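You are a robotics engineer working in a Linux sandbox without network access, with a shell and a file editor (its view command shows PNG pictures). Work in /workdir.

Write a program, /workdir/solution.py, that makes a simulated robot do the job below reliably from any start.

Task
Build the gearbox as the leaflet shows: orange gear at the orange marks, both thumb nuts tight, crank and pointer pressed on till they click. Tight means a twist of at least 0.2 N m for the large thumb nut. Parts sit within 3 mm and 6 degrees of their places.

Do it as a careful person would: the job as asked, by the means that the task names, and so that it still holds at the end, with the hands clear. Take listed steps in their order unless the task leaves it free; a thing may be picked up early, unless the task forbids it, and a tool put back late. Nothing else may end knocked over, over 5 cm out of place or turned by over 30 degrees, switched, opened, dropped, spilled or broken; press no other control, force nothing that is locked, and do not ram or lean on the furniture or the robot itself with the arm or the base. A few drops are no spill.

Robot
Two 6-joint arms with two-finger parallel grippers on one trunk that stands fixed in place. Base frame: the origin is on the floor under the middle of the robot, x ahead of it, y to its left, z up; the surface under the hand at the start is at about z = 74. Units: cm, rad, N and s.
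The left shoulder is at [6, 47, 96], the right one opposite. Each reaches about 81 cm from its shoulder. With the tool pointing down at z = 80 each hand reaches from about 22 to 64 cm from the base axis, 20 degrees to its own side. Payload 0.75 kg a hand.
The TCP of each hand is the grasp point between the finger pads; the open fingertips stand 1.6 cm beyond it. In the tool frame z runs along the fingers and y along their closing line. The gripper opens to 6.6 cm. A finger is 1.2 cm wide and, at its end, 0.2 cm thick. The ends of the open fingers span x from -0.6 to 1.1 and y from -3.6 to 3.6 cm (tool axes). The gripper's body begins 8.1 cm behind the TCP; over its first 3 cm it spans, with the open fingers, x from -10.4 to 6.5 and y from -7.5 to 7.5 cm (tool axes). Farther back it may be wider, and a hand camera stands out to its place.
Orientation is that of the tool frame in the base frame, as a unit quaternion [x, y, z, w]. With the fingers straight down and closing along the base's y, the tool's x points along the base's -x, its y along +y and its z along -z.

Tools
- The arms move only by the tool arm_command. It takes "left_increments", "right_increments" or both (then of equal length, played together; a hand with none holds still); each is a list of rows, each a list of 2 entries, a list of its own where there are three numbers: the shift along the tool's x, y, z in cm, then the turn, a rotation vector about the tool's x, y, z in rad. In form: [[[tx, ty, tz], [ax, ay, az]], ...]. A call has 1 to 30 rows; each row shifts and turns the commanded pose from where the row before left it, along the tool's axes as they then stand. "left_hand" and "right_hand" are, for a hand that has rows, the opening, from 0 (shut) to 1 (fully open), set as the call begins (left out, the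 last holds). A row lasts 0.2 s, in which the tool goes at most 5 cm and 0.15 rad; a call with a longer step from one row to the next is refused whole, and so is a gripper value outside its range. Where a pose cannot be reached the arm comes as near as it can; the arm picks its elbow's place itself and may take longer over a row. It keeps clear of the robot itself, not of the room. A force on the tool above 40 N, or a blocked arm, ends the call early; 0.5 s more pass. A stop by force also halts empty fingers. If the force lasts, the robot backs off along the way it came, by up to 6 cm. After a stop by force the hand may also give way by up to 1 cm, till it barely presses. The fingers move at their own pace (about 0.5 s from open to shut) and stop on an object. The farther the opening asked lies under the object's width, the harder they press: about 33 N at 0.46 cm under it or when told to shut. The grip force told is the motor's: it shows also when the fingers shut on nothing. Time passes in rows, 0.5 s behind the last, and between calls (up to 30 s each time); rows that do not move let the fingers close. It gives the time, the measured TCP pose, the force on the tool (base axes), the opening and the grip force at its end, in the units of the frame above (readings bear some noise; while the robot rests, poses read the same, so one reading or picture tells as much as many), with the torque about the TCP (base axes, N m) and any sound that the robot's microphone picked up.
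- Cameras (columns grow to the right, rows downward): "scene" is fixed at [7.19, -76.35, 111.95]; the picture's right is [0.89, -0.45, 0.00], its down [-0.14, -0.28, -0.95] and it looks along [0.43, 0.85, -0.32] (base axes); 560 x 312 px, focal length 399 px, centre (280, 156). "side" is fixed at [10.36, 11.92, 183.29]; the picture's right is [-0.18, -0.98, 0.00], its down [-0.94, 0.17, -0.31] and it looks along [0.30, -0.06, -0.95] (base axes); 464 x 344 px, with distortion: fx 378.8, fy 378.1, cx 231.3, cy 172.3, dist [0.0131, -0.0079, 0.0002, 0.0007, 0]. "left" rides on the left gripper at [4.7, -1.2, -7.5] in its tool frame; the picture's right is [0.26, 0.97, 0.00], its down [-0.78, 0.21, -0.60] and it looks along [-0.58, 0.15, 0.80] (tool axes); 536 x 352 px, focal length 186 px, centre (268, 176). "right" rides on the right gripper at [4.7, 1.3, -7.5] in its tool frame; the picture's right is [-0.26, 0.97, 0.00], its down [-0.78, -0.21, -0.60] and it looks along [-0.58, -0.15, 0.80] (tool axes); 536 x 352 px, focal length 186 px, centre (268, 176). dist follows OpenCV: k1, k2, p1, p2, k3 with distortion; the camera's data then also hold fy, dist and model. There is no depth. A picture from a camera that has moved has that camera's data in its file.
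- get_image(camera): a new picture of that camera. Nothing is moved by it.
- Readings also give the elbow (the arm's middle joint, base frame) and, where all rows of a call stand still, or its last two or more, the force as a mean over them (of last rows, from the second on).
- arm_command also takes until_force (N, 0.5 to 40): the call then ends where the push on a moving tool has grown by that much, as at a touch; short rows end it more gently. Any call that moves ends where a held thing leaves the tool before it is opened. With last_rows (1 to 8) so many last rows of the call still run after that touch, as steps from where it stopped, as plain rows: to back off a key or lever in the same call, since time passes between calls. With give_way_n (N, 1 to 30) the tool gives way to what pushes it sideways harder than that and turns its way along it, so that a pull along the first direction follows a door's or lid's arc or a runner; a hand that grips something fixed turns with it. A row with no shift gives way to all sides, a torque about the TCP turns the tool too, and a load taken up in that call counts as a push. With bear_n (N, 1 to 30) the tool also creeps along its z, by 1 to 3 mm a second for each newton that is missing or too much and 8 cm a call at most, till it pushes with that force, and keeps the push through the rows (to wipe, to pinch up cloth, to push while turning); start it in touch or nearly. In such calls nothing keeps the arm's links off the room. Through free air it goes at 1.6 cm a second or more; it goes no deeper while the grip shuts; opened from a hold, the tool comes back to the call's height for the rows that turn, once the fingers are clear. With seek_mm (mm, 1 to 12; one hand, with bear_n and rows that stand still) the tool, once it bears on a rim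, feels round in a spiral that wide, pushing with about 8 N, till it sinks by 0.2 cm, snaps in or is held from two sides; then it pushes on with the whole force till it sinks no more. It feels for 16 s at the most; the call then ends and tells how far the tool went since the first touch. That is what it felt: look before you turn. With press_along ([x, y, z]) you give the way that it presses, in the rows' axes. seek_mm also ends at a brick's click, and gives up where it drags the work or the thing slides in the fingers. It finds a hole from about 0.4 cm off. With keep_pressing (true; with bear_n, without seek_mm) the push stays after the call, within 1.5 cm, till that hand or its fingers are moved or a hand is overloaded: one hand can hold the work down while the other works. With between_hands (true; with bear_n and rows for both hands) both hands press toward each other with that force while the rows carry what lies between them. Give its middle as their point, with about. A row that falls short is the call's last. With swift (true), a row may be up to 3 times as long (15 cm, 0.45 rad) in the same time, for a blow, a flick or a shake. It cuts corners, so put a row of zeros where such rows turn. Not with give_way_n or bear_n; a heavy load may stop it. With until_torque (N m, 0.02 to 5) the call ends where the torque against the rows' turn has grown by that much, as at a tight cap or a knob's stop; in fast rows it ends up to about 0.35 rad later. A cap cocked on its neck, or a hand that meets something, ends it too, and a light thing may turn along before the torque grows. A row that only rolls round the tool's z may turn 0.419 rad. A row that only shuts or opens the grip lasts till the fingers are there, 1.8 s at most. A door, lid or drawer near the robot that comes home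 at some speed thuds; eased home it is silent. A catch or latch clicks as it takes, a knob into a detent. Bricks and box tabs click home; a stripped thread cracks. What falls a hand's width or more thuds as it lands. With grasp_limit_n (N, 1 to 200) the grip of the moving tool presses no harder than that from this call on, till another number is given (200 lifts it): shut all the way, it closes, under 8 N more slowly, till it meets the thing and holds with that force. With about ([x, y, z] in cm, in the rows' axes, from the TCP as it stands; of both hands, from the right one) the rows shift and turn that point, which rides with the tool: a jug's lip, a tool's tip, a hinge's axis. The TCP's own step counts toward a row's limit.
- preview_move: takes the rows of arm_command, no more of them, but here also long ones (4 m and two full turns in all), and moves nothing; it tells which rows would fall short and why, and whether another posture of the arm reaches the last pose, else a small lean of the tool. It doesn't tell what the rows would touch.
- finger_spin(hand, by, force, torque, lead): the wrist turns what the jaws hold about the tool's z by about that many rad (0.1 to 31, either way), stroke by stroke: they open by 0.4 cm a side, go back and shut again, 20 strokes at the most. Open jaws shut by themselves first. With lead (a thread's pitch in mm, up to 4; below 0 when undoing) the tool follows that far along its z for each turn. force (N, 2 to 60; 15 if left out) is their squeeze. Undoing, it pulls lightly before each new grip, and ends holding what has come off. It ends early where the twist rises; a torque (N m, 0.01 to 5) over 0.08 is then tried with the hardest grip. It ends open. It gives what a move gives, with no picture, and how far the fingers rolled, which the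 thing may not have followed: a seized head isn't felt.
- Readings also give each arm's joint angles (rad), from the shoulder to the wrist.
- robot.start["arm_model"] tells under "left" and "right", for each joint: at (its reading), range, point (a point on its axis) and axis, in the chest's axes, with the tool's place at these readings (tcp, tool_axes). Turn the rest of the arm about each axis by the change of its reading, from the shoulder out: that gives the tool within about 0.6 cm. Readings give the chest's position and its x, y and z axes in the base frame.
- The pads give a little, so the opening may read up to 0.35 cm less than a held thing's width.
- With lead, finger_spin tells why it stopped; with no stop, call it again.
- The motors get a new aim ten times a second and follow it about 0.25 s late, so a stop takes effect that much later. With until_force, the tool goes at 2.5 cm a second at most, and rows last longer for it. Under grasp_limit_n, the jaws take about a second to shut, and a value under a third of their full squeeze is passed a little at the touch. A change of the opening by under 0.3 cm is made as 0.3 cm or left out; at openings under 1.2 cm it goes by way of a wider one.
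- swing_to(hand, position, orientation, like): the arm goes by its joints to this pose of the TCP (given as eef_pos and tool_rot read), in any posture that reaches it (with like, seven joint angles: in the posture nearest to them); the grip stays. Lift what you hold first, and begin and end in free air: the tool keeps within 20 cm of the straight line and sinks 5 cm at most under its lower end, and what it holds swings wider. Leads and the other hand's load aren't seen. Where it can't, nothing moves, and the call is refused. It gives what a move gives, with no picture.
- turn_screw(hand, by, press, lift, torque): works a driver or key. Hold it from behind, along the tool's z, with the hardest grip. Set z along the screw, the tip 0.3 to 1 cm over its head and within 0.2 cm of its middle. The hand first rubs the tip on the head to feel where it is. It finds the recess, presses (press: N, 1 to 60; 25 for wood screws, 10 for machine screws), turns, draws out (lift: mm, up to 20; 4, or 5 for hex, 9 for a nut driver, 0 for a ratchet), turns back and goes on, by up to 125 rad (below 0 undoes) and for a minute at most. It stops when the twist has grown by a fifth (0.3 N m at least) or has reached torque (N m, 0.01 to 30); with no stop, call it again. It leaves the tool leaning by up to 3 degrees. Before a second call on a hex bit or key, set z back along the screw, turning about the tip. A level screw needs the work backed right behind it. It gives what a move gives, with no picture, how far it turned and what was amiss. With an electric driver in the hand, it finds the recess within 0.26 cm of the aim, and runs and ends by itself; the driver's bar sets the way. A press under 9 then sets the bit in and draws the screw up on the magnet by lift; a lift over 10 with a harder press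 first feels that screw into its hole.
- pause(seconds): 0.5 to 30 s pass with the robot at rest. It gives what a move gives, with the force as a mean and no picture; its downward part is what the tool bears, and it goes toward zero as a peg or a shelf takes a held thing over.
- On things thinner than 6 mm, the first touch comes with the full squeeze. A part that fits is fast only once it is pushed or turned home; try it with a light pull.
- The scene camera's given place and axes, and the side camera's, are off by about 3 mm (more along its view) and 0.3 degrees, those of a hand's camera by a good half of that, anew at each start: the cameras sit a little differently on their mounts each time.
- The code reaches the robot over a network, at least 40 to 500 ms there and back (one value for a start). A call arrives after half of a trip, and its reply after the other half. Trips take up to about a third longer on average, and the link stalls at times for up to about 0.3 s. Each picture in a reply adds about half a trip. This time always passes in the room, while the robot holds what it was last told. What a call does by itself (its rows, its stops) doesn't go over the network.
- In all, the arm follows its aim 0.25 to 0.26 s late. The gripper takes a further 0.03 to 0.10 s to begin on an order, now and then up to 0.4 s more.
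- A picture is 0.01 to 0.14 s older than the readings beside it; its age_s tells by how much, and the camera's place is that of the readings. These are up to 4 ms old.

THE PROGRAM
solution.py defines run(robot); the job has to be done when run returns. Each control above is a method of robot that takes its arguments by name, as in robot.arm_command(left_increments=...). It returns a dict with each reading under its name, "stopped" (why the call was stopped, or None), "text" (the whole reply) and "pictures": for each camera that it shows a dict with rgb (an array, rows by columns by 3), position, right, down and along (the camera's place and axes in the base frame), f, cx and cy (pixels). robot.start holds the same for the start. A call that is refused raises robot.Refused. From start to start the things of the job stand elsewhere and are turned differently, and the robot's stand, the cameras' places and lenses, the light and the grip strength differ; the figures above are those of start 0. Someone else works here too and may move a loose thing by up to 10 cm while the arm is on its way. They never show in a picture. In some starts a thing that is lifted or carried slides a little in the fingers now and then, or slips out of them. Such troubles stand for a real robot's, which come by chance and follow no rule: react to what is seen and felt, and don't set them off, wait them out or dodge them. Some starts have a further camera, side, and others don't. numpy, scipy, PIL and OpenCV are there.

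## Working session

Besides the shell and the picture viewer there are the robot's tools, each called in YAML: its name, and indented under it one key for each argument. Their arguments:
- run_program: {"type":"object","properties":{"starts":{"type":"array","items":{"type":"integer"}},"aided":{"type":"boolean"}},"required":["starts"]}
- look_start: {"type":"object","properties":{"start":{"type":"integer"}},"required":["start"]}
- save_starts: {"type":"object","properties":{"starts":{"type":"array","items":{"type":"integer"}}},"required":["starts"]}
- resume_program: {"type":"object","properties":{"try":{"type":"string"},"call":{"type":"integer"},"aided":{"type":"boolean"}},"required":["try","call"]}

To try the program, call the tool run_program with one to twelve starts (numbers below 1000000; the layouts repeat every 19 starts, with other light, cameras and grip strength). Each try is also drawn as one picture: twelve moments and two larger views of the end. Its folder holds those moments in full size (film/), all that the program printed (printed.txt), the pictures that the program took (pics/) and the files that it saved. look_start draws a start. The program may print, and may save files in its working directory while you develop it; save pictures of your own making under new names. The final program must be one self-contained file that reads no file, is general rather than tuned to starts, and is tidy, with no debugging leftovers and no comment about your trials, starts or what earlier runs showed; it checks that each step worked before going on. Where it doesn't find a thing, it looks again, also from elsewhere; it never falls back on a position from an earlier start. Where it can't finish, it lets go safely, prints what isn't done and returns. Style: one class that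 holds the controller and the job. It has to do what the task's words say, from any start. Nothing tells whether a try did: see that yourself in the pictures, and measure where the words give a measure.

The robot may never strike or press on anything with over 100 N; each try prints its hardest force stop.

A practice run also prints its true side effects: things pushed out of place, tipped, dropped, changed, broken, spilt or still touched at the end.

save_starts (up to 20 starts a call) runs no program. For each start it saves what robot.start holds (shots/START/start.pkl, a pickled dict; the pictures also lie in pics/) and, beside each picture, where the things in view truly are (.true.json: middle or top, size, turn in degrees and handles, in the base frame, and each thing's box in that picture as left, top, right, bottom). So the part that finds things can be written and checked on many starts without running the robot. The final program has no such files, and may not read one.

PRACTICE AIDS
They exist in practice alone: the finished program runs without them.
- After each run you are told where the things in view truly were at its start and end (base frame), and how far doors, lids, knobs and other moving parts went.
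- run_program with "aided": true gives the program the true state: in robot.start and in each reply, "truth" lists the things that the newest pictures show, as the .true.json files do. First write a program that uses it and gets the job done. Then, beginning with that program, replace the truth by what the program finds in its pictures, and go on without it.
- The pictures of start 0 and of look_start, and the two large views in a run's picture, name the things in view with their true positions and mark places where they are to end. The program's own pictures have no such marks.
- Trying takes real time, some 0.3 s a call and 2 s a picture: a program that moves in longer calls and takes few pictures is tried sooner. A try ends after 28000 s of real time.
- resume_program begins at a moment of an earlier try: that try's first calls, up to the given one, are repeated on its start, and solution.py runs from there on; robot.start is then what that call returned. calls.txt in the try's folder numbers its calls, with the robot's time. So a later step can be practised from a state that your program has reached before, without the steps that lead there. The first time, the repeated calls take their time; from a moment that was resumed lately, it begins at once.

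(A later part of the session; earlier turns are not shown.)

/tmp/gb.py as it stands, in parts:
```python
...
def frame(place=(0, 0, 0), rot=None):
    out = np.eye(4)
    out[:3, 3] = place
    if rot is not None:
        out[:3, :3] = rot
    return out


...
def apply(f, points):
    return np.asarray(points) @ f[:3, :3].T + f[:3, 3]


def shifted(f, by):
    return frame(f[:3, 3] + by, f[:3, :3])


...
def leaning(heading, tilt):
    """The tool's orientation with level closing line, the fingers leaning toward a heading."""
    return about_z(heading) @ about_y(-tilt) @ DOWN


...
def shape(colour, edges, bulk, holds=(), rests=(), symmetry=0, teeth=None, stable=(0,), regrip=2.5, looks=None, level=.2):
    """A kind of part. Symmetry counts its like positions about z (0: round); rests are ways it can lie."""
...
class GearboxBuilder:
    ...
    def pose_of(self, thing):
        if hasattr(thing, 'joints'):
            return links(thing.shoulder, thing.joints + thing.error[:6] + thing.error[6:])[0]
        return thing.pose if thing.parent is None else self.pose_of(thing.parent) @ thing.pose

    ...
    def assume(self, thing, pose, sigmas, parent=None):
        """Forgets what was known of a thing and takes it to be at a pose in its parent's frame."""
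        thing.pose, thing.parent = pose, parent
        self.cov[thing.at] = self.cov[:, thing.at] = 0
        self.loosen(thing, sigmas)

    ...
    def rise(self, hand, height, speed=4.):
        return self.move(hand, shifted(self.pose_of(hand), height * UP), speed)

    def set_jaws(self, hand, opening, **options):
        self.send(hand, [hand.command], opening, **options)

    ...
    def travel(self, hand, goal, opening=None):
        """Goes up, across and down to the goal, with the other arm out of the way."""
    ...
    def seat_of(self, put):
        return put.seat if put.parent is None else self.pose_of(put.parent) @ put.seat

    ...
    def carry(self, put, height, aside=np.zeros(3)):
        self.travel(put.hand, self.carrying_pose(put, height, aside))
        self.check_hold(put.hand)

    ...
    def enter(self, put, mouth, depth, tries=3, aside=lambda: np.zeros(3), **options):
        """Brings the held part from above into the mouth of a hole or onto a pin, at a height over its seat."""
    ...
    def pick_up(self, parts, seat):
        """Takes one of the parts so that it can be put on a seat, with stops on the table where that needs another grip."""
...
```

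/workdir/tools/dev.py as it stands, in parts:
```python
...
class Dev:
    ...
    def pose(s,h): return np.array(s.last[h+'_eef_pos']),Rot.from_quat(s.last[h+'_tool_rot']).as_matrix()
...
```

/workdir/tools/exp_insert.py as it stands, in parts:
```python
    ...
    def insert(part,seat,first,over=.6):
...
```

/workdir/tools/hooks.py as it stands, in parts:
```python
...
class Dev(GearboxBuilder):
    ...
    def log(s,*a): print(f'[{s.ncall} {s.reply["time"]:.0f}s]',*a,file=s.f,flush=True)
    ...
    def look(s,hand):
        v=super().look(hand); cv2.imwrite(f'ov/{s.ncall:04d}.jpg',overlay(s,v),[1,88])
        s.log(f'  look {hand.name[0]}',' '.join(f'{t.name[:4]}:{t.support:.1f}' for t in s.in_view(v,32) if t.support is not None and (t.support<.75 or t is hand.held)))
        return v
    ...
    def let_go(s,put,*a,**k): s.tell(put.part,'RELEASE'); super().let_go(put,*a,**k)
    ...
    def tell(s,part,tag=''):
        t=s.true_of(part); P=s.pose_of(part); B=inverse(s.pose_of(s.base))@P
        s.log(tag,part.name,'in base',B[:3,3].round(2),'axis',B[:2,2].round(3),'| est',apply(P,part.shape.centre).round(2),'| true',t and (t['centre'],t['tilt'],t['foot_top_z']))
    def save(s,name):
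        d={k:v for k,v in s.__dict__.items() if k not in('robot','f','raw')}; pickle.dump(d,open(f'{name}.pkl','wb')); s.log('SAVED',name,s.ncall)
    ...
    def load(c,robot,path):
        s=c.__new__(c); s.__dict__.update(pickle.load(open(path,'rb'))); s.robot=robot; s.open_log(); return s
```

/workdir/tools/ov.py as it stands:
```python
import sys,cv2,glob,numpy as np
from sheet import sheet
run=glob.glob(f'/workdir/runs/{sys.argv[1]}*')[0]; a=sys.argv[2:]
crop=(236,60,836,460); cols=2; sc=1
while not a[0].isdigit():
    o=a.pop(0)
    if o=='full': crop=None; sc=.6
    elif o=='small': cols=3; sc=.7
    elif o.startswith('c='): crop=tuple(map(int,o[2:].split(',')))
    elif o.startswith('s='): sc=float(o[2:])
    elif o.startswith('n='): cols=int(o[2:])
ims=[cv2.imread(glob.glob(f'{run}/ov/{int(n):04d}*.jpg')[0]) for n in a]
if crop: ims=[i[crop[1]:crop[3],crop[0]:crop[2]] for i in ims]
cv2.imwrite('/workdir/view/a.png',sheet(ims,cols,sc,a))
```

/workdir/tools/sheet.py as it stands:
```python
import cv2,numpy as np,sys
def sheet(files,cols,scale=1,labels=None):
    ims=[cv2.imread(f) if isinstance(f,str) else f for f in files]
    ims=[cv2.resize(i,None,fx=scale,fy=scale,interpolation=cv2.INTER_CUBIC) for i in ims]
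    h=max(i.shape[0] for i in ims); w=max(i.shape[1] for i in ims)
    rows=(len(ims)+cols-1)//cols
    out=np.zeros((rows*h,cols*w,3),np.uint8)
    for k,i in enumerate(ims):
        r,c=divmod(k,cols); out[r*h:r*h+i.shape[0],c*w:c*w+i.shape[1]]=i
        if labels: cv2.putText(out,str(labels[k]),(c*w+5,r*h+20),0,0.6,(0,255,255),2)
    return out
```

```bash
cd /workdir && cut -c1-150 runs/016_start47/log.txt | awk '/^\[643 /{f=1} f' | grep -v 'look . *$' | head -60; cd tools; python ov.py 016_start47 small 562 569 583 598 614 617 631 637 642
```

```text
[643 1205s]   move r n=7 err [ 2.9  3.  13.8] F [-2. -3. 12.] push 0.0 part [-6.35  0.34  9.81] [ 0.03 -0.02]
[644 1205s]   look r brid:0.7 bear:1.0
[645 1208s]   move r n=9 err [ 2.9  3.3 17.1] F [-2. -3. 13.] push 0.0 part [-6.38  0.36  9.77] [ 0.02 -0.02]
[645 1208s]   work 0.24 0.1
[646 1214s]   move r n=17 err [ 0.4 -1.1  0.4] F [-4. -5.  2.] push 2.0 part [-5.9   0.03  9.78] [0. 0.]
[646 1214s]   work 0.24 0.2
[647 1219s]   move r n=17 err [ 0.3 -0.4  0.3] F [-4. -4.  4.] push 2.0 part [-5.96  0.02  9.77] [-0.  0.]
[648 1219s]   look r brid:0.7 bear:1.0
[649 1221s]   move r n=3 err [-0.2 -1.3 -2.8] F [-5. -6. -1.] push 0.0 part [-5.86 -0.04 10.55] [0. 0.]
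[650 1221s]   look r bear:1.0
[651 1223s]   move r n=2 err [-0.  -0.2 -2.6] F [-3. -4. -0.] push 0.0 part [-5.97 -0.02 10.57] [-0.  0.]
[652 1223s]   look r bear:1.0
[653 1224s]   move r n=2 err [-0.6 -1.1 -1.5] F [-4. -5. -1.] push 0.0 part [-5.87 -0.08 10.68] [-0. -0.]
[654 1224s]   look r bear:1.0
[655 1226s]   move r n=2 err [-0.9 -0.6 -1.4] F [-4. -6. -1.] push 0.0 part [-5.93 -0.11 10.68] [0. 0.]
[656 1226s]   look r bear:1.0
[657 1228s]   move r n=3 err [-0.2 -0.1  0.6] F [-1. -1. -1.] push 0.0 part [-5.97 -0.03 10.46] [ 0. -0.]
[658 1229s]   move r n=3 err [-0.2  0.5 -0.6] F [-2. -2.  0.] push 0.0 part [-6.03 -0.04 10.04] [-0.  0.]
[659 1230s]   move r n=2 err [-0.1  0.4 -0. ] F [ 3.  4. -1.] push 0.0 part [-6.02 -0.02 10.05] [-0.  0.]
[660 1230s]   look r brid:0.7 bear:1.0
[661 1233s]   move r n=7 err [ 3.3  2.8 12.7] F [ 0.  1. 11.] push 0.0 part [-6.32  0.38  9.7 ] [ 0.02 -0.02]
[662 1233s]   look r brid:0.7 bear:1.0
[663 1236s]   move r n=9 err [ 3.1  3.2 16.4] F [ 1.  2. 10.] push 0.0 part [-6.37  0.38  9.7 ] [ 0.02 -0.02]
[663 1236s]   work 0.24 0.1
[664 1241s]   move r n=17 err [-0.7 -1.4  0.7] F [-4. -5.  3.] push 2.0 part [-5.85 -0.08  9.76] [-0.01  0.  ]
[664 1241s]   work 0.24 0.2
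[665 1247s]   move r n=17 err [-0.6 -0.4  0.3] F [-4. -4.  2.] push 2.0 part [-5.96 -0.06  9.74] [-0.  0.]
[666 1247s]   look r bear:1.0
[667 1249s]   move r n=3 err [-0.6 -1.1 -2.2] F [-4. -6. -1.] push 0.0 part [-5.89 -0.08 10.61] [0. 0.]
[668 1249s]   look r bear:1.0
[669 1250s]   move r n=2 err [-0.4 -0.8 -1.8] F [-3. -4. -1.] push 0.0 part [-5.91 -0.06 10.64] [ 0. -0.]
[670 1250s]   look r bear:1.0
[671 1252s]   move r n=2 err [-0.4 -0.4 -1.5] F [-4. -6. -0.] push 0.0 part [-5.94 -0.07 10.68] [-0.  0.]
[672 1252s]   look r bear:1.0
[673 1254s]   move r n=2 err [-0.3 -0.8 -0.6] F [-2. -4. -0.] push 0.0 part [-5.91 -0.06 10.77] [-0.  0.]
[674 1254s]   look r bear:1.0
[675 1256s]   move r n=3 err [-0.2 -0.3  0.1] F [-4. -5. -0.] push 0.0 part [-5.97 -0.04 10.47] [0. 0.]
[676 1257s]   move r n=3 err [-0.   0.1 -0.4] F [-0. -0.  0.] push 0.0 part [-6.01 -0.02 10.12] [ 0. -0.]
[677 1258s]   move r n=2 err [-0.1  0.2 -0.9] F [-3. -2. -1.] push 0.0 part [-6.   -0.04  9.98] [-0.  0.]
[678 1258s]   look r bear:1.0
[679 1260s]   move r n=6 err [ 3.2  3.6 12. ] F [ 1.  4. 12.] push 0.0 part [-6.4   0.38  9.63] [ 0.02 -0.02]
[680 1260s]   look r bear:1.0
[681 1264s]   move r n=9 err [ 2.4  2.6 16.1] F [3. 4. 5.] push 0.0 part [-6.31  0.3   9.67] [ 0.02 -0.02]
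[681 1264s]   work 0.24 0.1
[682 1269s]   move r n=17 err [-0.3 -0.6  0.3] F [-3. -5.  2.] push 2.0 part [-5.93 -0.04  9.69] [-0.01  0.  ]
[682 1269s]   work 0.24 0.2
[683 1275s]   move r n=17 err [-1.  -1.2  0.3] F [-3. -4.  2.] push 2.0 part [-5.89 -0.11  9.67] [-0.  0.]
[684 1275s]   look r bear:1.0
[684 1275s] RELEASE bearing in base [-5.91 -0.09  9.67] axis [ 0.042 -0.023] | est [43.97 -0.52 84.07] | true ([44.2, -0.2, 84.0], 6, [83.4, 84.5])
[685 1277s]   move r n=2 err [0.6 0.8 0.9] F [ 4.  6. -2.] push 0.0 part [-5.99 -0.02  9.76] [ 0.05 -0.03]
[687 1279s]   move r n=4 err [ 0.1 -0.6  0.7] F [-0.  0. -2.] push 0.0 
[688 1279s] TAKE bearing right cost 0.78 grip 15.0 final True at [44.2 -0.3 84.2] tilt 1
[689 1282s]   move r n=8 err [-1.5  1.1 -1.4] F [5. 6. 0.] push 0.0 
[691 1284s]   move r n=7 err [-0.9 -1.2 -1.5] F [-0.  1.  1.] push 0.0 
[692 1284s]   look r brid:0.6
[693 1286s]   move r n=4 err [-0.7 -0.7  0.2] F [0. 1. 2.] push 0.0 
[694 1286s]   look r oran:0.7 brid:0.7
[696 1289s]   !! arm_command stopped in row 4 (right hand): the held thing left the tool; the commanded pose is now the measured one {'stopped in row 
[696 1289s] LOSE bearing
[697 1290s]   move r n=2 err [ 0.9  1.1 17.6] F [ 0.  0. -2.] push 0.0 
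```

View /workdir/view/a.png

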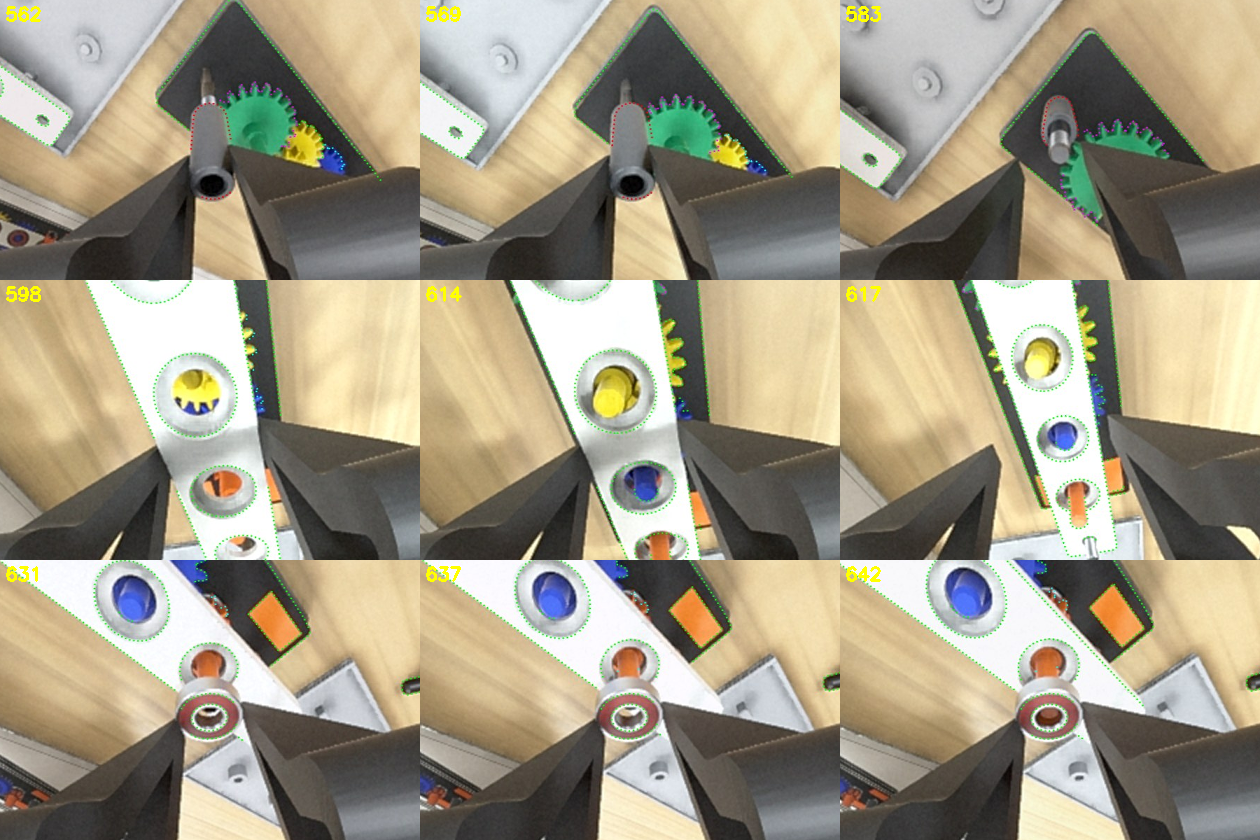

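```bash
cd /workdir && cat > solution.py <<'E'
import sys; sys.path.insert(0,'/workdir/tools')
from hooks import *
def run(robot):
    b=Dev.load(robot,'/workdir/runs/016_start47/s11.pkl')
    h=b.hands[1]
    b.set_jaws(h,6.6)
    B=b.pose_of(b.base)
    for a,z,hd,tl,d in ((6,9.6,0,1.0,11),(6,9.6,-.8,1.,11),(6,9.6,.5,1.,11),(-6,9.6,0,1.,11),(-6,9.6,-.7,1.,11),(10.2,9,0,1.,11)):
        t=apply(B,[a,0,z]); x,y=(t-h.shoulder)[:2]
        rot=leaning(math.atan2(y,x)+hd,tl+.25)
        sight=rot@h.camera.pose[:3,:3]@[0,-.15,.99]
        P=frame(t-d*sight-rot@h.camera.pose[:3,3],rot)
        b.travel(h,P); v=b.look(h)
        cv2.imwrite(f'close{b.ncall}.png',s_raw(b))
def s_raw(b): return b.raw['rgb'][...,::-1]
E
```

```text
(no output)
```

resume_program:
  try: "016_start47"
  call: 617
  aided: true

```text
start 47: the program ran to its end; ended at 1226 s after 21 calls; force stops 0; side effects: none; picture: runs/017_start47/film.png
truly, at the start (base frame, cm): gearbox base middle [45.4, -6.2, 79.0], turned -87.0 degrees; orange gear shaft middle [55.5, 16.7, 79.0], turned -62.0 degrees; blue gear shaft middle [34.4, -2.0, 77.8], turned 96.0 degrees; yellow gear shaft middle [33.2, 23.2, 77.8], turned -67.0 degrees; green gear shaft middle [42.8, 40.7, 78.6], turned -139.0 degrees; red-sealed bearing middle [49.6, -23.3, 75.3], turned -92.0 degrees; red-sealed bearing middle [49.4, -28.3, 75.3], turned -92.0 degrees; red-sealed bearing middle [49.3, -33.2, 75.3], turned -92.0 degrees; red-sealed bearing middle [49.2, -38.2, 75.3], turned -92.0 degrees; red-sealed bearing middle [43.4, -23.1, 75.3], turned -92.0 degrees; red-sealed bearing middle [43.2, -28.1, 75.3], turned -92.0 degrees; red-sealed bearing middle [43.1, -33.1, 75.3], turned -92.0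 degrees; red-sealed bearing middle [43.0, -38.1, 75.3], turned -92.0 degrees; bearing bridge middle [55.6, -33.4, 75.8], turned -92.0 degrees; pillar sleeve middle [51.2, 28.1, 76.9], turned -70.0 degrees; pillar sleeve middle [51.6, 42.2, 76.5], turned -120.0 degrees
truly, at the end (base frame, cm): gearbox base middle [44.3, -6.2, 79.0], turned -88.0 degrees; orange gear shaft middle [44.3, -0.2, 79.8], turned -80.0 degrees; blue gear shaft middle [44.2, -4.2, 78.9], turned 85.0 degrees; yellow gear shaft middle [44.6, -8.1, 79.0], turned -15.0 degrees; green gear shaft middle [44.6, -12.1, 79.7], turned -109.0 degrees; red-sealed bearing middle [49.2, -33.3, 75.3], turned -91.0 degrees; red-sealed bearing middle [49.1, -38.3, 75.3], turned -91.0 degrees; red-sealed bearing middle [43.0, -33.1, 75.3], turned -91.0 degrees; red-sealed bearing middle [42.9, -38.1, 75.3], turned -91.0 degrees; bearing bridge middle [44.4, -6.2, 81.6], turned -88.0 degrees; pillar sleeve middle [44.0, 4.0, 78.6], turned -92.0 degrees; pillar sleeve middle [44.6, -16.4, 78.6], turned 170.0 degrees; large thumb nut middle [49.0, -43.3, 75.0], turned -91.0 degrees; large thumb nut middle [28.0, -38.2, 74.6], turned 20.0 degrees; hand crank middle [34.0, 16.0, 74.9], turned 3.0 degrees; pointer cap middle [28.7, 31.8, 74.8], turned 74.0 degrees
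```

```bash
cd /workdir && python - <<'E'
import cv2,glob,sys
sys.path.insert(0,'tools')
from sheet import sheet
F=sorted(glob.glob('runs/017_start47/close*.png'))
ims=[cv2.resize(cv2.imread(f)[70:220,190:350],None,fx=3,fy=3,interpolation=cv2.INTER_CUBIC) for f in F]
cv2.imwrite('view/a.png',sheet(ims,3,1,[f[-7:-4] for f in F]))
E
```

```text
(no output)
```

View /workdir/view/a.png

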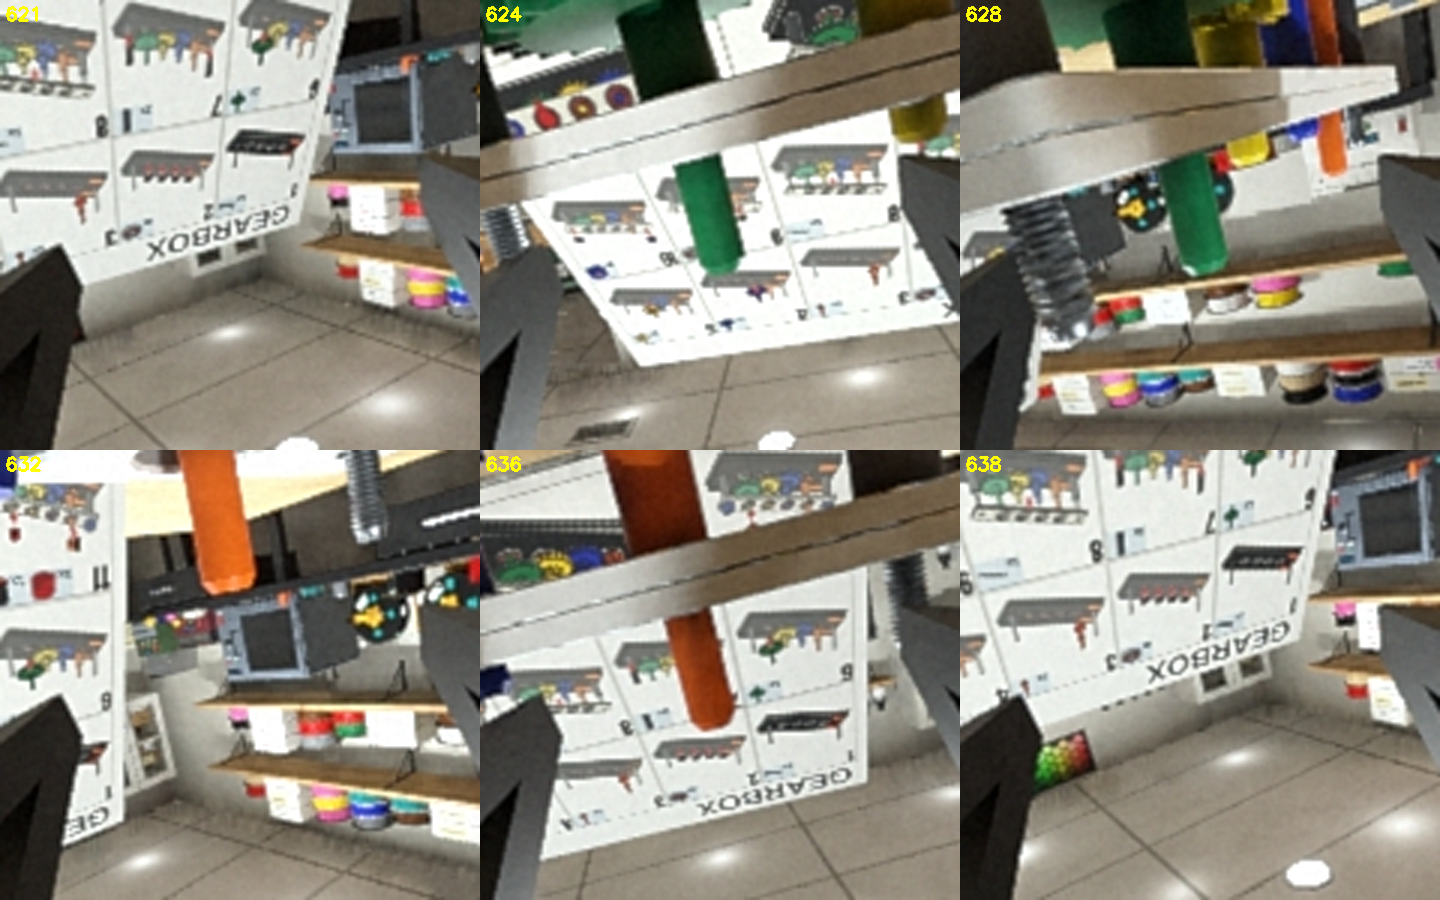

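```bash
cd /workdir && cat > solution.py <<'E'
import sys; sys.path.insert(0,'/workdir/tools')
from hooks import *
def run(robot):
    b=Dev.load(robot,'/workdir/runs/016_start47/s11.pkl')
    for x,gear in zip(POCKETS,b.gears):
        seat=frame([x,0,7.7]); b.log('=== UPPER',x)
        put=b.pick_up(b.bearings,seat)
        top = lambda: apply(b.pose_of(gear), [0, 0, gear.shape.points[:, 2].max()]) - b.seat_of(put)[:3, 3]
        aside = lambda: top() * [1, 1, 0]
        b.carry(put, top()[2] + 1.8)
        b.tell(put.part,'ABOVE'); b.tell(gear)
        ok=b.enter(put, top()[2], .38, aside=aside, wiggle=.09); b.log('entered',ok); b.tell(gear)
        b.let_go(put,[.1,.1,.1,.04,.04,0])
        b.look(put.hand); b.tell(put.part,'AFTER')
        b.assume(put.part,shifted(seat,.3*UP),[.15,.15,.2,.05,.05,0],b.base)
        b.look(put.hand); b.tell(put.part,'AFTER2'); b.tell(gear)
        b.rise(put.hand,3.); put.part.seat=seat
    b.save('u')
E
```

```text
(no output)
```

resume_program:
  try: "016_start47"
  call: 617
  aided: true

```text
start 47: the program ran to its end; ended at 1337 s after 126 calls; force stops 0; side effects: none; picture: runs/018_start47/film.png
truly, at the start (base frame, cm): gearbox base middle [45.4, -6.2, 79.0], turned -87.0 degrees; orange gear shaft middle [55.5, 16.7, 79.0], turned -62.0 degrees; blue gear shaft middle [34.4, -2.0, 77.8], turned 96.0 degrees; yellow gear shaft middle [33.2, 23.2, 77.8], turned -67.0 degrees; green gear shaft middle [42.8, 40.7, 78.6], turned -139.0 degrees; red-sealed bearing middle [49.6, -23.3, 75.3], turned -92.0 degrees; red-sealed bearing middle [49.4, -28.3, 75.3], turned -92.0 degrees; red-sealed bearing middle [49.3, -33.2, 75.3], turned -92.0 degrees; red-sealed bearing middle [49.2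, -38.2, 75.3], turned -92.0 degrees; red-sealed bearing middle [43.4, -23.1, 75.3], turned -92.0 degrees; red-sealed bearing middle [43.2, -28.1, 75.3], turned -92.0 degrees; red-sealed bearing middle [43.1, -33.1, 75.3], turned -92.0 degrees; red-sealed bearing middle [43.0, -38.1, 75.3], turned -92.0 degrees; bearing bridge middle [55.6, -33.4, 75.8], turned -92.0 degrees; pillar sleeve middle [51.2, 28.1, 76.9], turned -70.0 degrees; pillar sleeve middle [51.6, 42.2, 76.5], turned -120.0 degrees
truly, at the end (base frame, cm): gearbox base middle [44.3, -6.2, 79.0], turned -88.0 degrees; orange gear shaft middle [44.3, -0.2, 79.8], turned -80.0 degrees; blue gear shaft middle [44.3, -4.2, 78.9], turned 86.0 degrees; yellow gear shaft middle [44.6, -8.1, 79.0], turned -17.0 degrees; green gear shaft middle [44.6, -12.1, 79.7], turned -107.0 degrees; red-sealed bearing middle [44.2, -4.3, 82.8], turned -79.0 degrees; red-sealed bearing middle [44.6, -12.1, 84.5], turned -42.0 degrees; red-sealed bearing middle [44.2, -0.2, 76.1], turned -79.0 degrees; red-sealed bearing middle [44.3, -0.2, 84.4], turned -99.0 degrees; red-sealed bearing middle [44.6, -8.1, 82.9], turned -40.0 degrees; bearing bridge middle [44.4, -6.2, 81.6], turned -88.0 degrees; pillar sleeve middle [44.0, 4.0, 78.6], turned -92.0 degrees; pillar sleeve middle [44.6, -16.4, 78.6], turned 171.0 degrees; large thumb nut middle [48.9, -43.3, 75.0], turned -91.0 degrees; large thumb nut middle [28.0, -38.2, 74.6], turned 20.0 degrees; hand crank middle [34.0, 16.0, 74.9], turned 3.0 degrees
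```

```bash
cd /workdir; cut -c1-190 runs/018_start47/log.txt | grep -v 'look . *$' | grep -v 'look'| awk '/ABOVE/{f=1} /TAKE/{f=0;print} f' | head -120
```

```text
[617 1165s] TAKE bearing right cost 1.37 grip 15.0 final True at [ 42.9 -33.4  75.3] tilt 1
[630 1188s] ABOVE bearing in base [-5.9  -0.19 12.19] axis [-0.005  0.003] | est [43.9  -0.47 86.59] | true ([44.1, -0.3, 86.5], 0, [86.1, 86.9])
[630 1188s]  orange gear in base [-6.01 -0.    1.17] axis [0.008 0.011] | est [44.13 -0.39 79.82] | true ([44.3, -0.2, 79.8], 1, [75.1, 84.5])
[631 1190s]   move r n=4 err [-0.8 -2.  -2. ] F [-0. -1.  1.] push 0.0 part [-5.72  0.01 10.63] [-0.  0.]
[633 1191s]   move r n=2 err [-0.1 -0.3  1.8] F [ 1.  1. -2.] push 0.0 part [-5.91  0.09 11.  ] [-0. -0.]
[635 1193s]   move r n=2 err [-0.5 -0.7 -0.3] F [ 0. -0.  1.] push 0.0 part [-5.87  0.06 10.79] [-0. -0.]
[637 1194s]   move r n=2 err [-2.1 -0.8 -1.8] F [-4. -4. -0.] push 0.0 part [-5.86 -0.12 10.65] [-0.01  0.01]
[639 1196s]   move r n=3 err [-0.9 -0.8 -0.4] F [1. 2. 1.] push 0.0 part [-5.87  0.02 10.34] [-0.  0.]
[640 1198s]   move r n=3 err [ 0.2 -0.5  1.9] F [-1. -0.  2.] push 0.0 part [-5.9   0.14 10.28] [-0. -0.]
[642 1200s]   move r n=3 err [0.8 0.4 5.7] F [ 4.  5. -2.] push 0.0 part [-5.93  0.27 11.43] [ 0.   -0.01]
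[643 1201s]   move r n=3 err [0.9 0.2 5.1] F [1. 1. 1.] push 0.0 part [-6.    0.22 11.33] [ 0.01 -0.01]
[645 1202s]   move r n=2 err [-0.1 -0.7 -0.2] F [-3. -4. -0.] push 0.0 part [-5.91  0.11 10.8 ] [ 0. -0.]
[647 1204s]   move r n=2 err [ 0.5  0.1 -1.8] F [-1. -1.  0.] push 0.0 part [-5.98  0.17 10.65] [-0.  0.]
[649 1206s]   move r n=2 err [ 0.3 -0.3 -2.2] F [ 4.  6. -1.] push 0.0 part [-5.93  0.14 10.61] [-0.01  0.  ]
[651 1207s]   move r n=3 err [-0.4  0.9  0.9] F [ 4.  5. -0.] push 0.0 part [-6.07  0.1  10.45] [ 0. -0.]
[652 1209s]   move r n=3 err [1.  1.4 2.8] F [-0.  0.  4.] push 0.0 part [-6.13  0.24 10.36] [ 0.01 -0.01]
[652 1209s]   work 0.0 0.09
[653 1213s]   move r n=17 err [-0.3 -0.2 -0.5] F [-1. -0.  2.] push 2.0 part [-5.95  0.09 10.28] [-0. -0.]
[654 1214s]   move r n=2 err [-0.   0.9  2.1] F [ 2.  3. -1.] push 0.0 part [-6.07  0.12 10.3 ] [0.01 0.  ]
[654 1214s]   work 0.0 0.18
[655 1218s]   move r n=17 err [-1.3 -1.8 -0.1] F [-1. -2.  1.] push 2.0 part [-5.79 -0.01 10.25] [-0. -0.]
[656 1220s]   move r n=3 err [-1.  -0.1  1.4] F [-4. -5.  0.] push 0.0 part [-5.98  0.02 10.23] [0. 0.]
[657 1220s] entered True
[657 1220s]  orange gear in base [-6.02 -0.01  1.18] axis [0.005 0.014] | est [44.1  -0.39 79.83] | true ([44.2, -0.2, 79.8], 1, [75.1, 84.4])
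[657 1220s] RELEASE bearing in base [-5.9   0.01 10.17] axis [-0.001  0.002] | est [44.06 -0.49 84.57] | true ([44.3, -0.2, 84.4], 1, [84.0, 84.9])
[659 1221s] AFTER bearing in base [-5.93  0.06 10.13] axis [-0.003  0.004] | est [44.11 -0.47 84.53] | true ([44.3, -0.2, 84.4], 1, [84.0, 84.9])
[660 1221s] AFTER2 bearing in base [-6.  0.  8.] axis [-0. -0.] | est [44.04 -0.41 82.4 ] | true ([44.3, -0.2, 84.4], 1, [84.0, 84.9])
[660 1221s]  orange gear in base [-6.02 -0.01  1.18] axis [0.005 0.014] | est [44.09 -0.41 79.83] | true ([44.2, -0.2, 79.8], 1, [75.1, 84.5])
[661 1224s]   move r n=6 err [-0.7 -1.7 -1.1] F [ 1. -0. -1.] push 0.0 
[661 1224s] === UPPER -2.0
[661 1224s] TAKE bearing right cost 0.18 grip 8.0 final True at [ 49.1 -33.5  75.3] tilt 0
[672 1243s] ABOVE bearing in base [-1.95 -0.33 10.35] axis [-0.006  0.009] | est [43.84 -4.42 84.75] | true ([44.0, -4.2, 84.7], 0, [84.3, 85.1])
[672 1243s]  blue gear in base [-2.05  0.01  1.05] axis [ 0.025 -0.015] | est [44.11 -4.4  78.9 ] | true ([44.2, -4.2, 78.9], 1, [75.0, 82.8])
[673 1245s]   move r n=4 err [-0.8 -1.3 -0.9] F [-1. -1. -0.] push 0.0 part [-1.73 -0.2   9.01] [-0.01  0.01]
[675 1247s]   move r n=2 err [-1.8 -0.6 -0. ] F [ 4.  5. -1.] push 0.0 part [-1.8  -0.28  9.09] [-0. -0.]
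[677 1248s]   move r n=2 err [-1.4  0.6 -1.7] F [-4. -6. -0.] push 0.0 part [-1.93 -0.24  8.93] [ 0. -0.]
[679 1250s]   move r n=2 err [-0.1  0.1 -0.5] F [-2. -2. -1.] push 0.0 part [-1.89 -0.12  9.05] [0. 0.]
[681 1252s]   move r n=3 err [ 0.  -0.5 -1.4] F [1. 1. 1.] push 0.0 part [-1.82 -0.11  8.67] [0. 0.]
[682 1253s]   move r n=2 err [-0.3 -0.3  0.8] F [-2. -2.  3.] push 0.0 part [-1.85 -0.14  8.59] [0. 0.]
[683 1254s]   move r n=2 err [-0.2  0.   2.1] F [-2. -2.  4.] push 0.0 part [-1.87 -0.13  8.58] [0. 0.]
[683 1254s]   work 0.0 0.09
[684 1258s]   move r n=17 err [-0.5 -0.3  0.2] F [-4. -3.  3.] push 2.0 part [-1.84 -0.15  8.56] [-0.  0.]
[685 1260s]   move r n=2 err [0.7 0.2 2. ] F [3. 4. 1.] push 0.0 part [-1.9  -0.02  8.56] [ 0. -0.]
[686 1260s] entered True
[686 1260s]  blue gear in base [-2.05 -0.    1.04] axis [ 0.023 -0.013] | est [44.11 -4.41 78.89] | true ([44.3, -4.2, 78.9], 1, [75.0, 82.8])
[686 1260s] RELEASE bearing in base [-1.88 -0.06  8.5 ] axis [ 0.004 -0.006] | est [44.11 -4.49 82.9 ] | true ([44.3, -4.3, 82.8], 1, [82.4, 83.2])
[688 1261s] AFTER bearing in base [-1.93 -0.12  8.47] axis [ 0.001 -0.02 ] | est [44.05 -4.45 82.86] | true ([44.2, -4.3, 82.8], 2, [82.3, 83.2])
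[689 1261s] AFTER2 bearing in base [-1.97 -0.03  8.32] axis [ 0.011 -0.033] | est [44.14 -4.41 82.72] | true ([44.2, -4.3, 82.8], 2, [82.3, 83.2])
[689 1261s]  blue gear in base [-2.05 -0.01  1.04] axis [ 0.023 -0.012] | est [44.12 -4.42 78.89] | true ([44.3, -4.2, 78.9], 1, [75.0, 82.8])
[690 1264s]   move r n=6 err [ 0.3 -0.2  0.4] F [ 0.  0. -2.] push 0.0 
[690 1264s] === UPPER 2.0
[690 1264s] TAKE bearing right cost 0.4 grip 8.0 final True at [ 42.7 -38.4  75.3] tilt 0
[703 1286s] ABOVE bearing in base [ 1.91 -0.17 10.44] axis [-0.009  0.016] | est [44.12 -8.26 84.83] | true ([44.3, -8.1, 84.8], 1, [84.4, 85.2])
[703 1286s]  yellow gear in base [2.02 0.02 1.15] axis [-0.019  0.027] | est [44.39 -8.3  79.  ] | true ([44.6, -8.1, 79.0], 2, [75.0, 83.0])
[704 1288s]   move r n=4 err [ 0.5 -0.3 -1.4] F [1. 1. 1.] push 0.0 part [1.9  0.28 9.06] [ 0. -0.]
[706 1289s]   move r n=2 err [ 0.2  0.6 -1.2] F [4. 3. 0.] push 0.0 part [1.82 0.25 9.08] [-0. -0.]
[708 1291s]   move r n=3 err [1.4 1.2 2.4] F [ 3.  4. -0.] push 0.0 part [1.75 0.38 9.02] [ 0. -0.]
[708 1291s]   work 0.0 0.09
[709 1295s]   move r n=17 err [-0.5 -1.8 -3.7] F [-2. -3.  1.] push 2.0 part [2.06 0.17 8.61] [-0.  0.]
[710 1296s]   move r n=3 err [0.8 0.3 1.3] F [-3. -3.  2.] push 0.0 part [1.84 0.32 8.6 ] [ 0. -0.]
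[711 1296s] entered True
[711 1296s]  yellow gear in base [2.02 0.02 1.15] axis [-0.018  0.027] | est [44.34 -8.32 78.99] | true ([44.6, -8.1, 79.0], 4, [74.9, 83.1])
[711 1296s] RELEASE bearing in base [1.83 0.32 8.59] axis [ 0.002 -0.001] | est [44.55 -8.21 82.99] | true ([44.8, -8.0, 82.9], 1, [82.5, 83.4])
[713 1298s] AFTER bearing in base [1.92 0.25 8.52] axis [ 0.029 -0.025] | est [44.45 -8.32 82.92] | true ([44.6, -8.1, 82.9], 3, [82.4, 83.4])
[714 1298s] AFTER2 bearing in base [1.92 0.25 8.5 ] axis [ 0.028 -0.019] | est [44.44 -8.31 82.89] | true ([44.6, -8.1, 82.9], 3, [82.4, 83.4])
[714 1298s]  yellow gear in base [2.02 0.02 1.15] axis [-0.018  0.026] | est [44.31 -8.33 78.99] | true ([44.6, -8.1, 79.0], 2, [75.0, 83.0])
[715 1301s]   move r n=6 err [-0.6 -1.1  0.1] F [-0. -0. -2.] push 0.0 
[715 1301s] === UPPER 6.0
[715 1301s] TAKE bearing right cost 0.28 grip 8.0 final True at [ 49.  -38.5  75.3] tilt 0
[727 1321s] ABOVE bearing in base [ 6.04 -0.26 11.92] axis [-0.011  0.019] | est [ 44.06 -12.41  86.32] | true ([44.2, -12.2, 86.3], 1, [85.9, 86.7])
[727 1321s]  green gear in base [ 6.06 -0.03  1.07] axis [-0.017  0.012] | est [ 44.33 -12.35  79.72] | true ([44.6, -12.1, 79.7], 1, [75.0, 84.5])
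[728 1323s]   move r n=4 err [ 2.  -0.7  0.1] F [-1.  1.  2.] push 0.0 part [ 5.98  0.28 10.73] [-0.  0.]
[730 1324s]   move r n=2 err [0.3 2.4 0.7] F [ 4.  4. -2.] push 0.0 part [ 5.67  0.13 10.79] [-0. -0.]
[732 1326s]   move r n=2 err [0.2 1.7 1.1] F [ 4.  4. -1.] push 0.0 part [ 5.73  0.12 10.83] [ 0. -0.]
[734 1328s]   move r n=2 err [0.3 1.1 0.8] F [ 5.  3. -1.] push 0.0 part [ 5.8   0.12 10.8 ] [-0. -0.]
[736 1330s]   move r n=3 err [ 1.1 -0.9 -0.3] F [ 4.  4. -1.] push 0.0 part [ 5.99  0.18 10.47] [-0. -0.]
[737 1331s]   move r n=3 err [ 0.1 -0.6 -1. ] F [1. 0. 3.] push 0.0 part [ 5.96  0.08 10.1 ] [ 0. -0.]
[738 1332s]   move r n=2 err [ 0.3 -0.   1.1] F [-2. -3.  4.] push 0.0 part [ 5.9  0.1 10.1] [0. 0.]
[739 1332s] entered True
[739 1332s]  green gear in base [ 6.06 -0.03  1.08] axis [-0.017  0.011] | est [ 44.27 -12.35  79.72] | true ([44.6, -12.1, 79.7], 1, [75.0, 84.5])
[739 1332s] RELEASE bearing in base [ 5.9   0.11 10.1 ] axis [0.    0.005] | est [ 44.37 -12.28  84.5 ] | true ([44.6, -12.0, 84.5], 1, [84.1, 84.9])
[741 1334s] AFTER bearing in base [ 5.92  0.12 10.06] axis [0.012 0.007] | est [ 44.37 -12.3   84.46] | true ([44.6, -12.1, 84.5], 2, [84.1, 84.9])
[742 1334s] AFTER2 bearing in base [6. 0. 8.] axis [0. 0.] | est [ 44.24 -12.38  82.39] | true ([44.6, -12.1, 84.5], 2, [84.1, 84.9])
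[742 1334s]  green gear in base [ 6.06 -0.03  1.07] axis [-0.016  0.011] | est [ 44.25 -12.36  79.72] | true ([44.6, -12.1, 79.7], 1, [75.0, 84.5])
[743 1337s]   move r n=6 err [-0.  -0.6 -0.2] F [ 0.  0. -2.] push 0.0 
[743 1337s] SAVED u 743
```

```bash
cd /workdir && cut -c1-150 runs/015_start47/log.txt | grep -v 'look' | awk '/^\[34[0-9] |^\[35[0-5] |^\[42[0-9] |^\[43[0-2] /' ; cd tools;  python ov.py 018_start47 small c=400,160,680,400 s=1.5 659 688 713 741 657 738
```

```text
[340 728s]   move r n=5 err [ 0.1 -1.5 -2.1] F [-3. -4.  0.] push 0.0 part [-1.85  0.01  2.62] [0. 0.]
[342 730s]   move r n=2 err [ 0.4 -1.  -2.2] F [-3. -5. -1.] push 0.0 part [-1.89  0.03  2.6 ] [-0.  0.]
[344 732s]   move r n=2 err [-0.8 -0.5 -1.2] F [-1. -1. -2.] push 0.0 part [-1.93 -0.09  2.71] [-0.  0.]
[346 733s]   move r n=2 err [-0.2  0.3 -1. ] F [-2. -2.  0.] push 0.0 part [-2.07 -0.01  2.72] [ 0.01 -0.  ]
[348 735s]   move r n=3 err [ 0.3  0.3 -0.4] F [-4. -4. -0.] push 0.0 part [-2.04  0.05  2.4 ] [ 0. -0.]
[349 736s]   move r n=3 err [-0.1 -0.1 -2.2] F [-2. -2. -0.] push 0.0 part [-1.97 -0.03  1.92] [-0.  0.]
[350 737s]   move r n=2 err [-0.1 -0.5 -1. ] F [ 2.  2. -2.] push 0.0 part [-1.91 -0.04  1.93] [-0.  0.]
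[352 739s]   move r n=3 err [-0.   0.  -1.4] F [-1.  0.  1.] push 0.0 part [-2.01 -0.02  1.5 ] [0. 0.]
[353 740s]   move r n=2 err [-0.1 -0.3 -1.4] F [ 1.  2. -0.] push 0.0 part [-1.98 -0.03  1.21] [0. 0.]
[354 742s]   move r n=2 err [-0.   0.   0.7] F [0. 1. 8.] push 0.0 part [-2.02 -0.01  1.11] [0. 0.]
[355 742s] RELEASE blue gear in base [-1.99 -0.03  1.12] axis [-0.     0.004] | est [44.1  -4.38 78.96] | true ([44.3, -4.2, 78.9], 1, [75.0, 82.8])
[421 841s]   move l n=2 err [ 0.5  1.4 -0.5] F [-2.  5. -1.] push 0.0 part [5.79 0.04 2.76] [0.01 0.  ]
[423 842s]   move l n=2 err [0.5 0.4 0.6] F [ 4. -7. -1.] push 0.0 part [5.99 0.04 2.88] [-0.  0.]
[425 844s]   move l n=3 err [-0.5  1.2 -2. ] F [-1.  1.  2.] push 0.0 part [ 5.83 -0.02  2.39] [ 0. -0.]
[426 846s]   move l n=2 err [ 0.2  0.9 -1.3] F [-3.  5.  0.] push 0.0 part [ 5.88 -0.    2.16] [0. 0.]
[427 847s]   move l n=2 err [-0.1 -1.8 -0.1] F [ 2. -3.  6.] push 0.0 part [6.27 0.1  2.01] [-0.01 -0.01]
[429 849s]   move l n=4 err [ 0.  -0.3  3.6] F [ 3. -6.  0.] push 0.0 part [6.02 0.07 2.06] [ 0.   -0.01]
[429 849s]   work 0.2 0.0
[430 853s]   move l n=17 err [-0.5  3.4 -8.8] F [ 4. -5. -1.] push 2.0 part [ 5.55 -0.16  1.13] [0.01 0.01]
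[431 854s]   move l n=3 err [0.6 0.5 1.3] F [-2.  4.  1.] push 0.0 part [5.93 0.07 1.17] [ 0. -0.]
[432 854s] RELEASE green gear in base [ 5.99 -0.07  1.21] axis [0.003 0.006] | est [ 44.26 -12.32  79.85] | true ([44.5, -12.2, 79.8], 0, [75.1, 84.4]Traceback (most recent call last):
  File "/workdir/tools/ov.py", line 12, in <module>
    ims=[cv2.imread(glob.glob(f'{run}/ov/{int(n):04d}*.jpg')[0]) for n in a]
                    ~~~~~~~~~~~~~~~~~~~~~~~~~~~~~~~~~~~~~~~~^^^
IndexError: list index out of range
```

View /workdir/view/a.png

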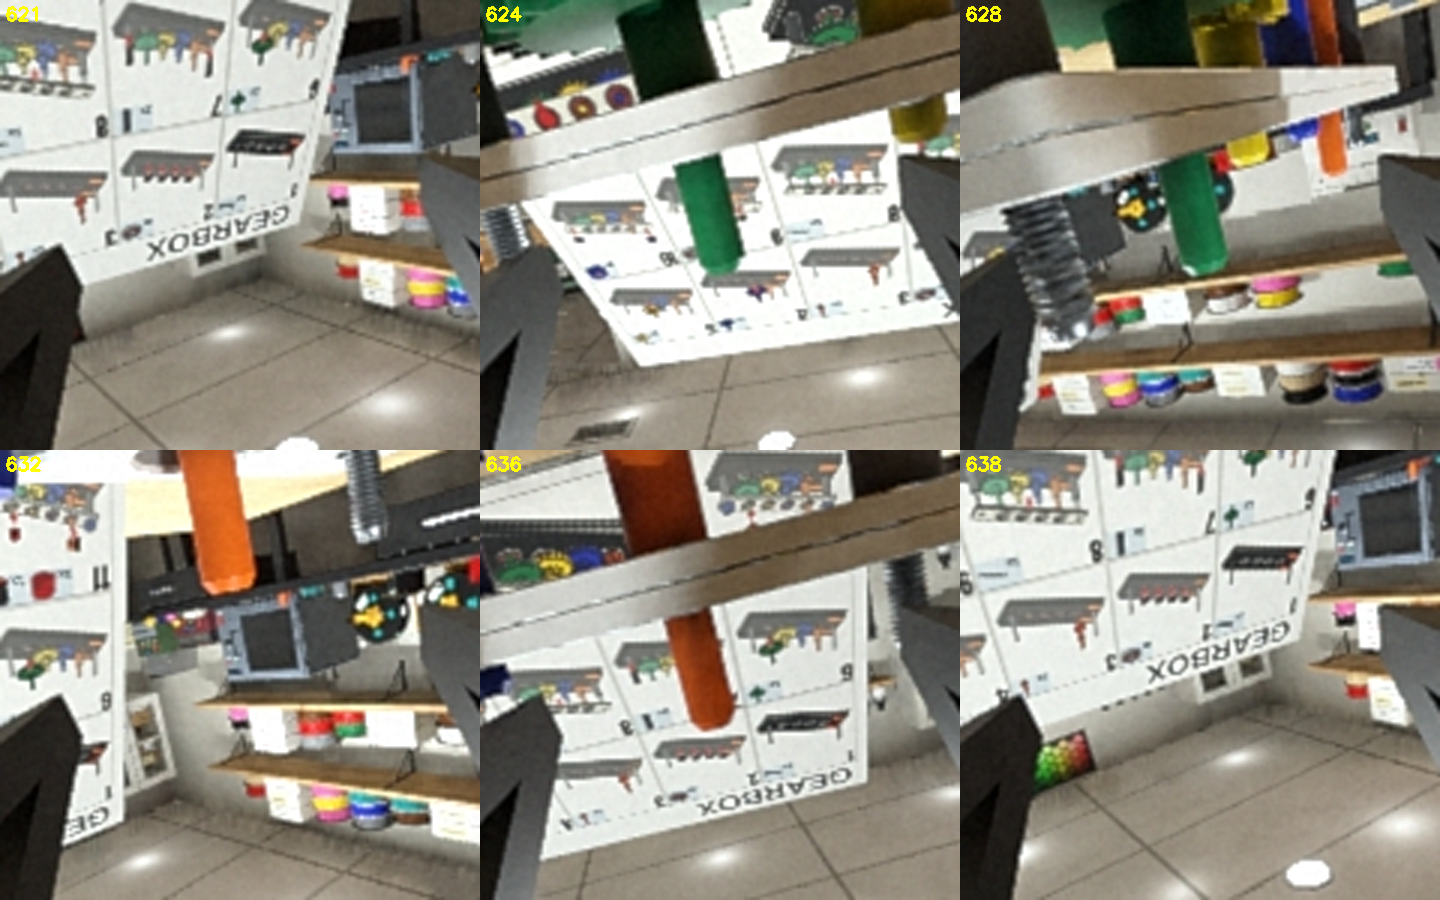

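```bash
cd /workdir/tools;  python ov.py 018_start47 small c=400,160,680,400 s=1.5 659 688 713 741 641 739; cd ..; python - <<'E'
import cv2,numpy as np
a=cv2.imread('runs/017_start47/close621.png'); b=cv2.imread('runs/017_start47/close638.png')
im=np.vstack([cv2.resize(cv2.rotate(x[:180,:300],cv2.ROTATE_180),None,fx=4,fy=4,interpolation=cv2.INTER_CUBIC) for x in (a,b)])
cv2.imwrite('view/b.png',im)
E
```

```text
(no output)
```

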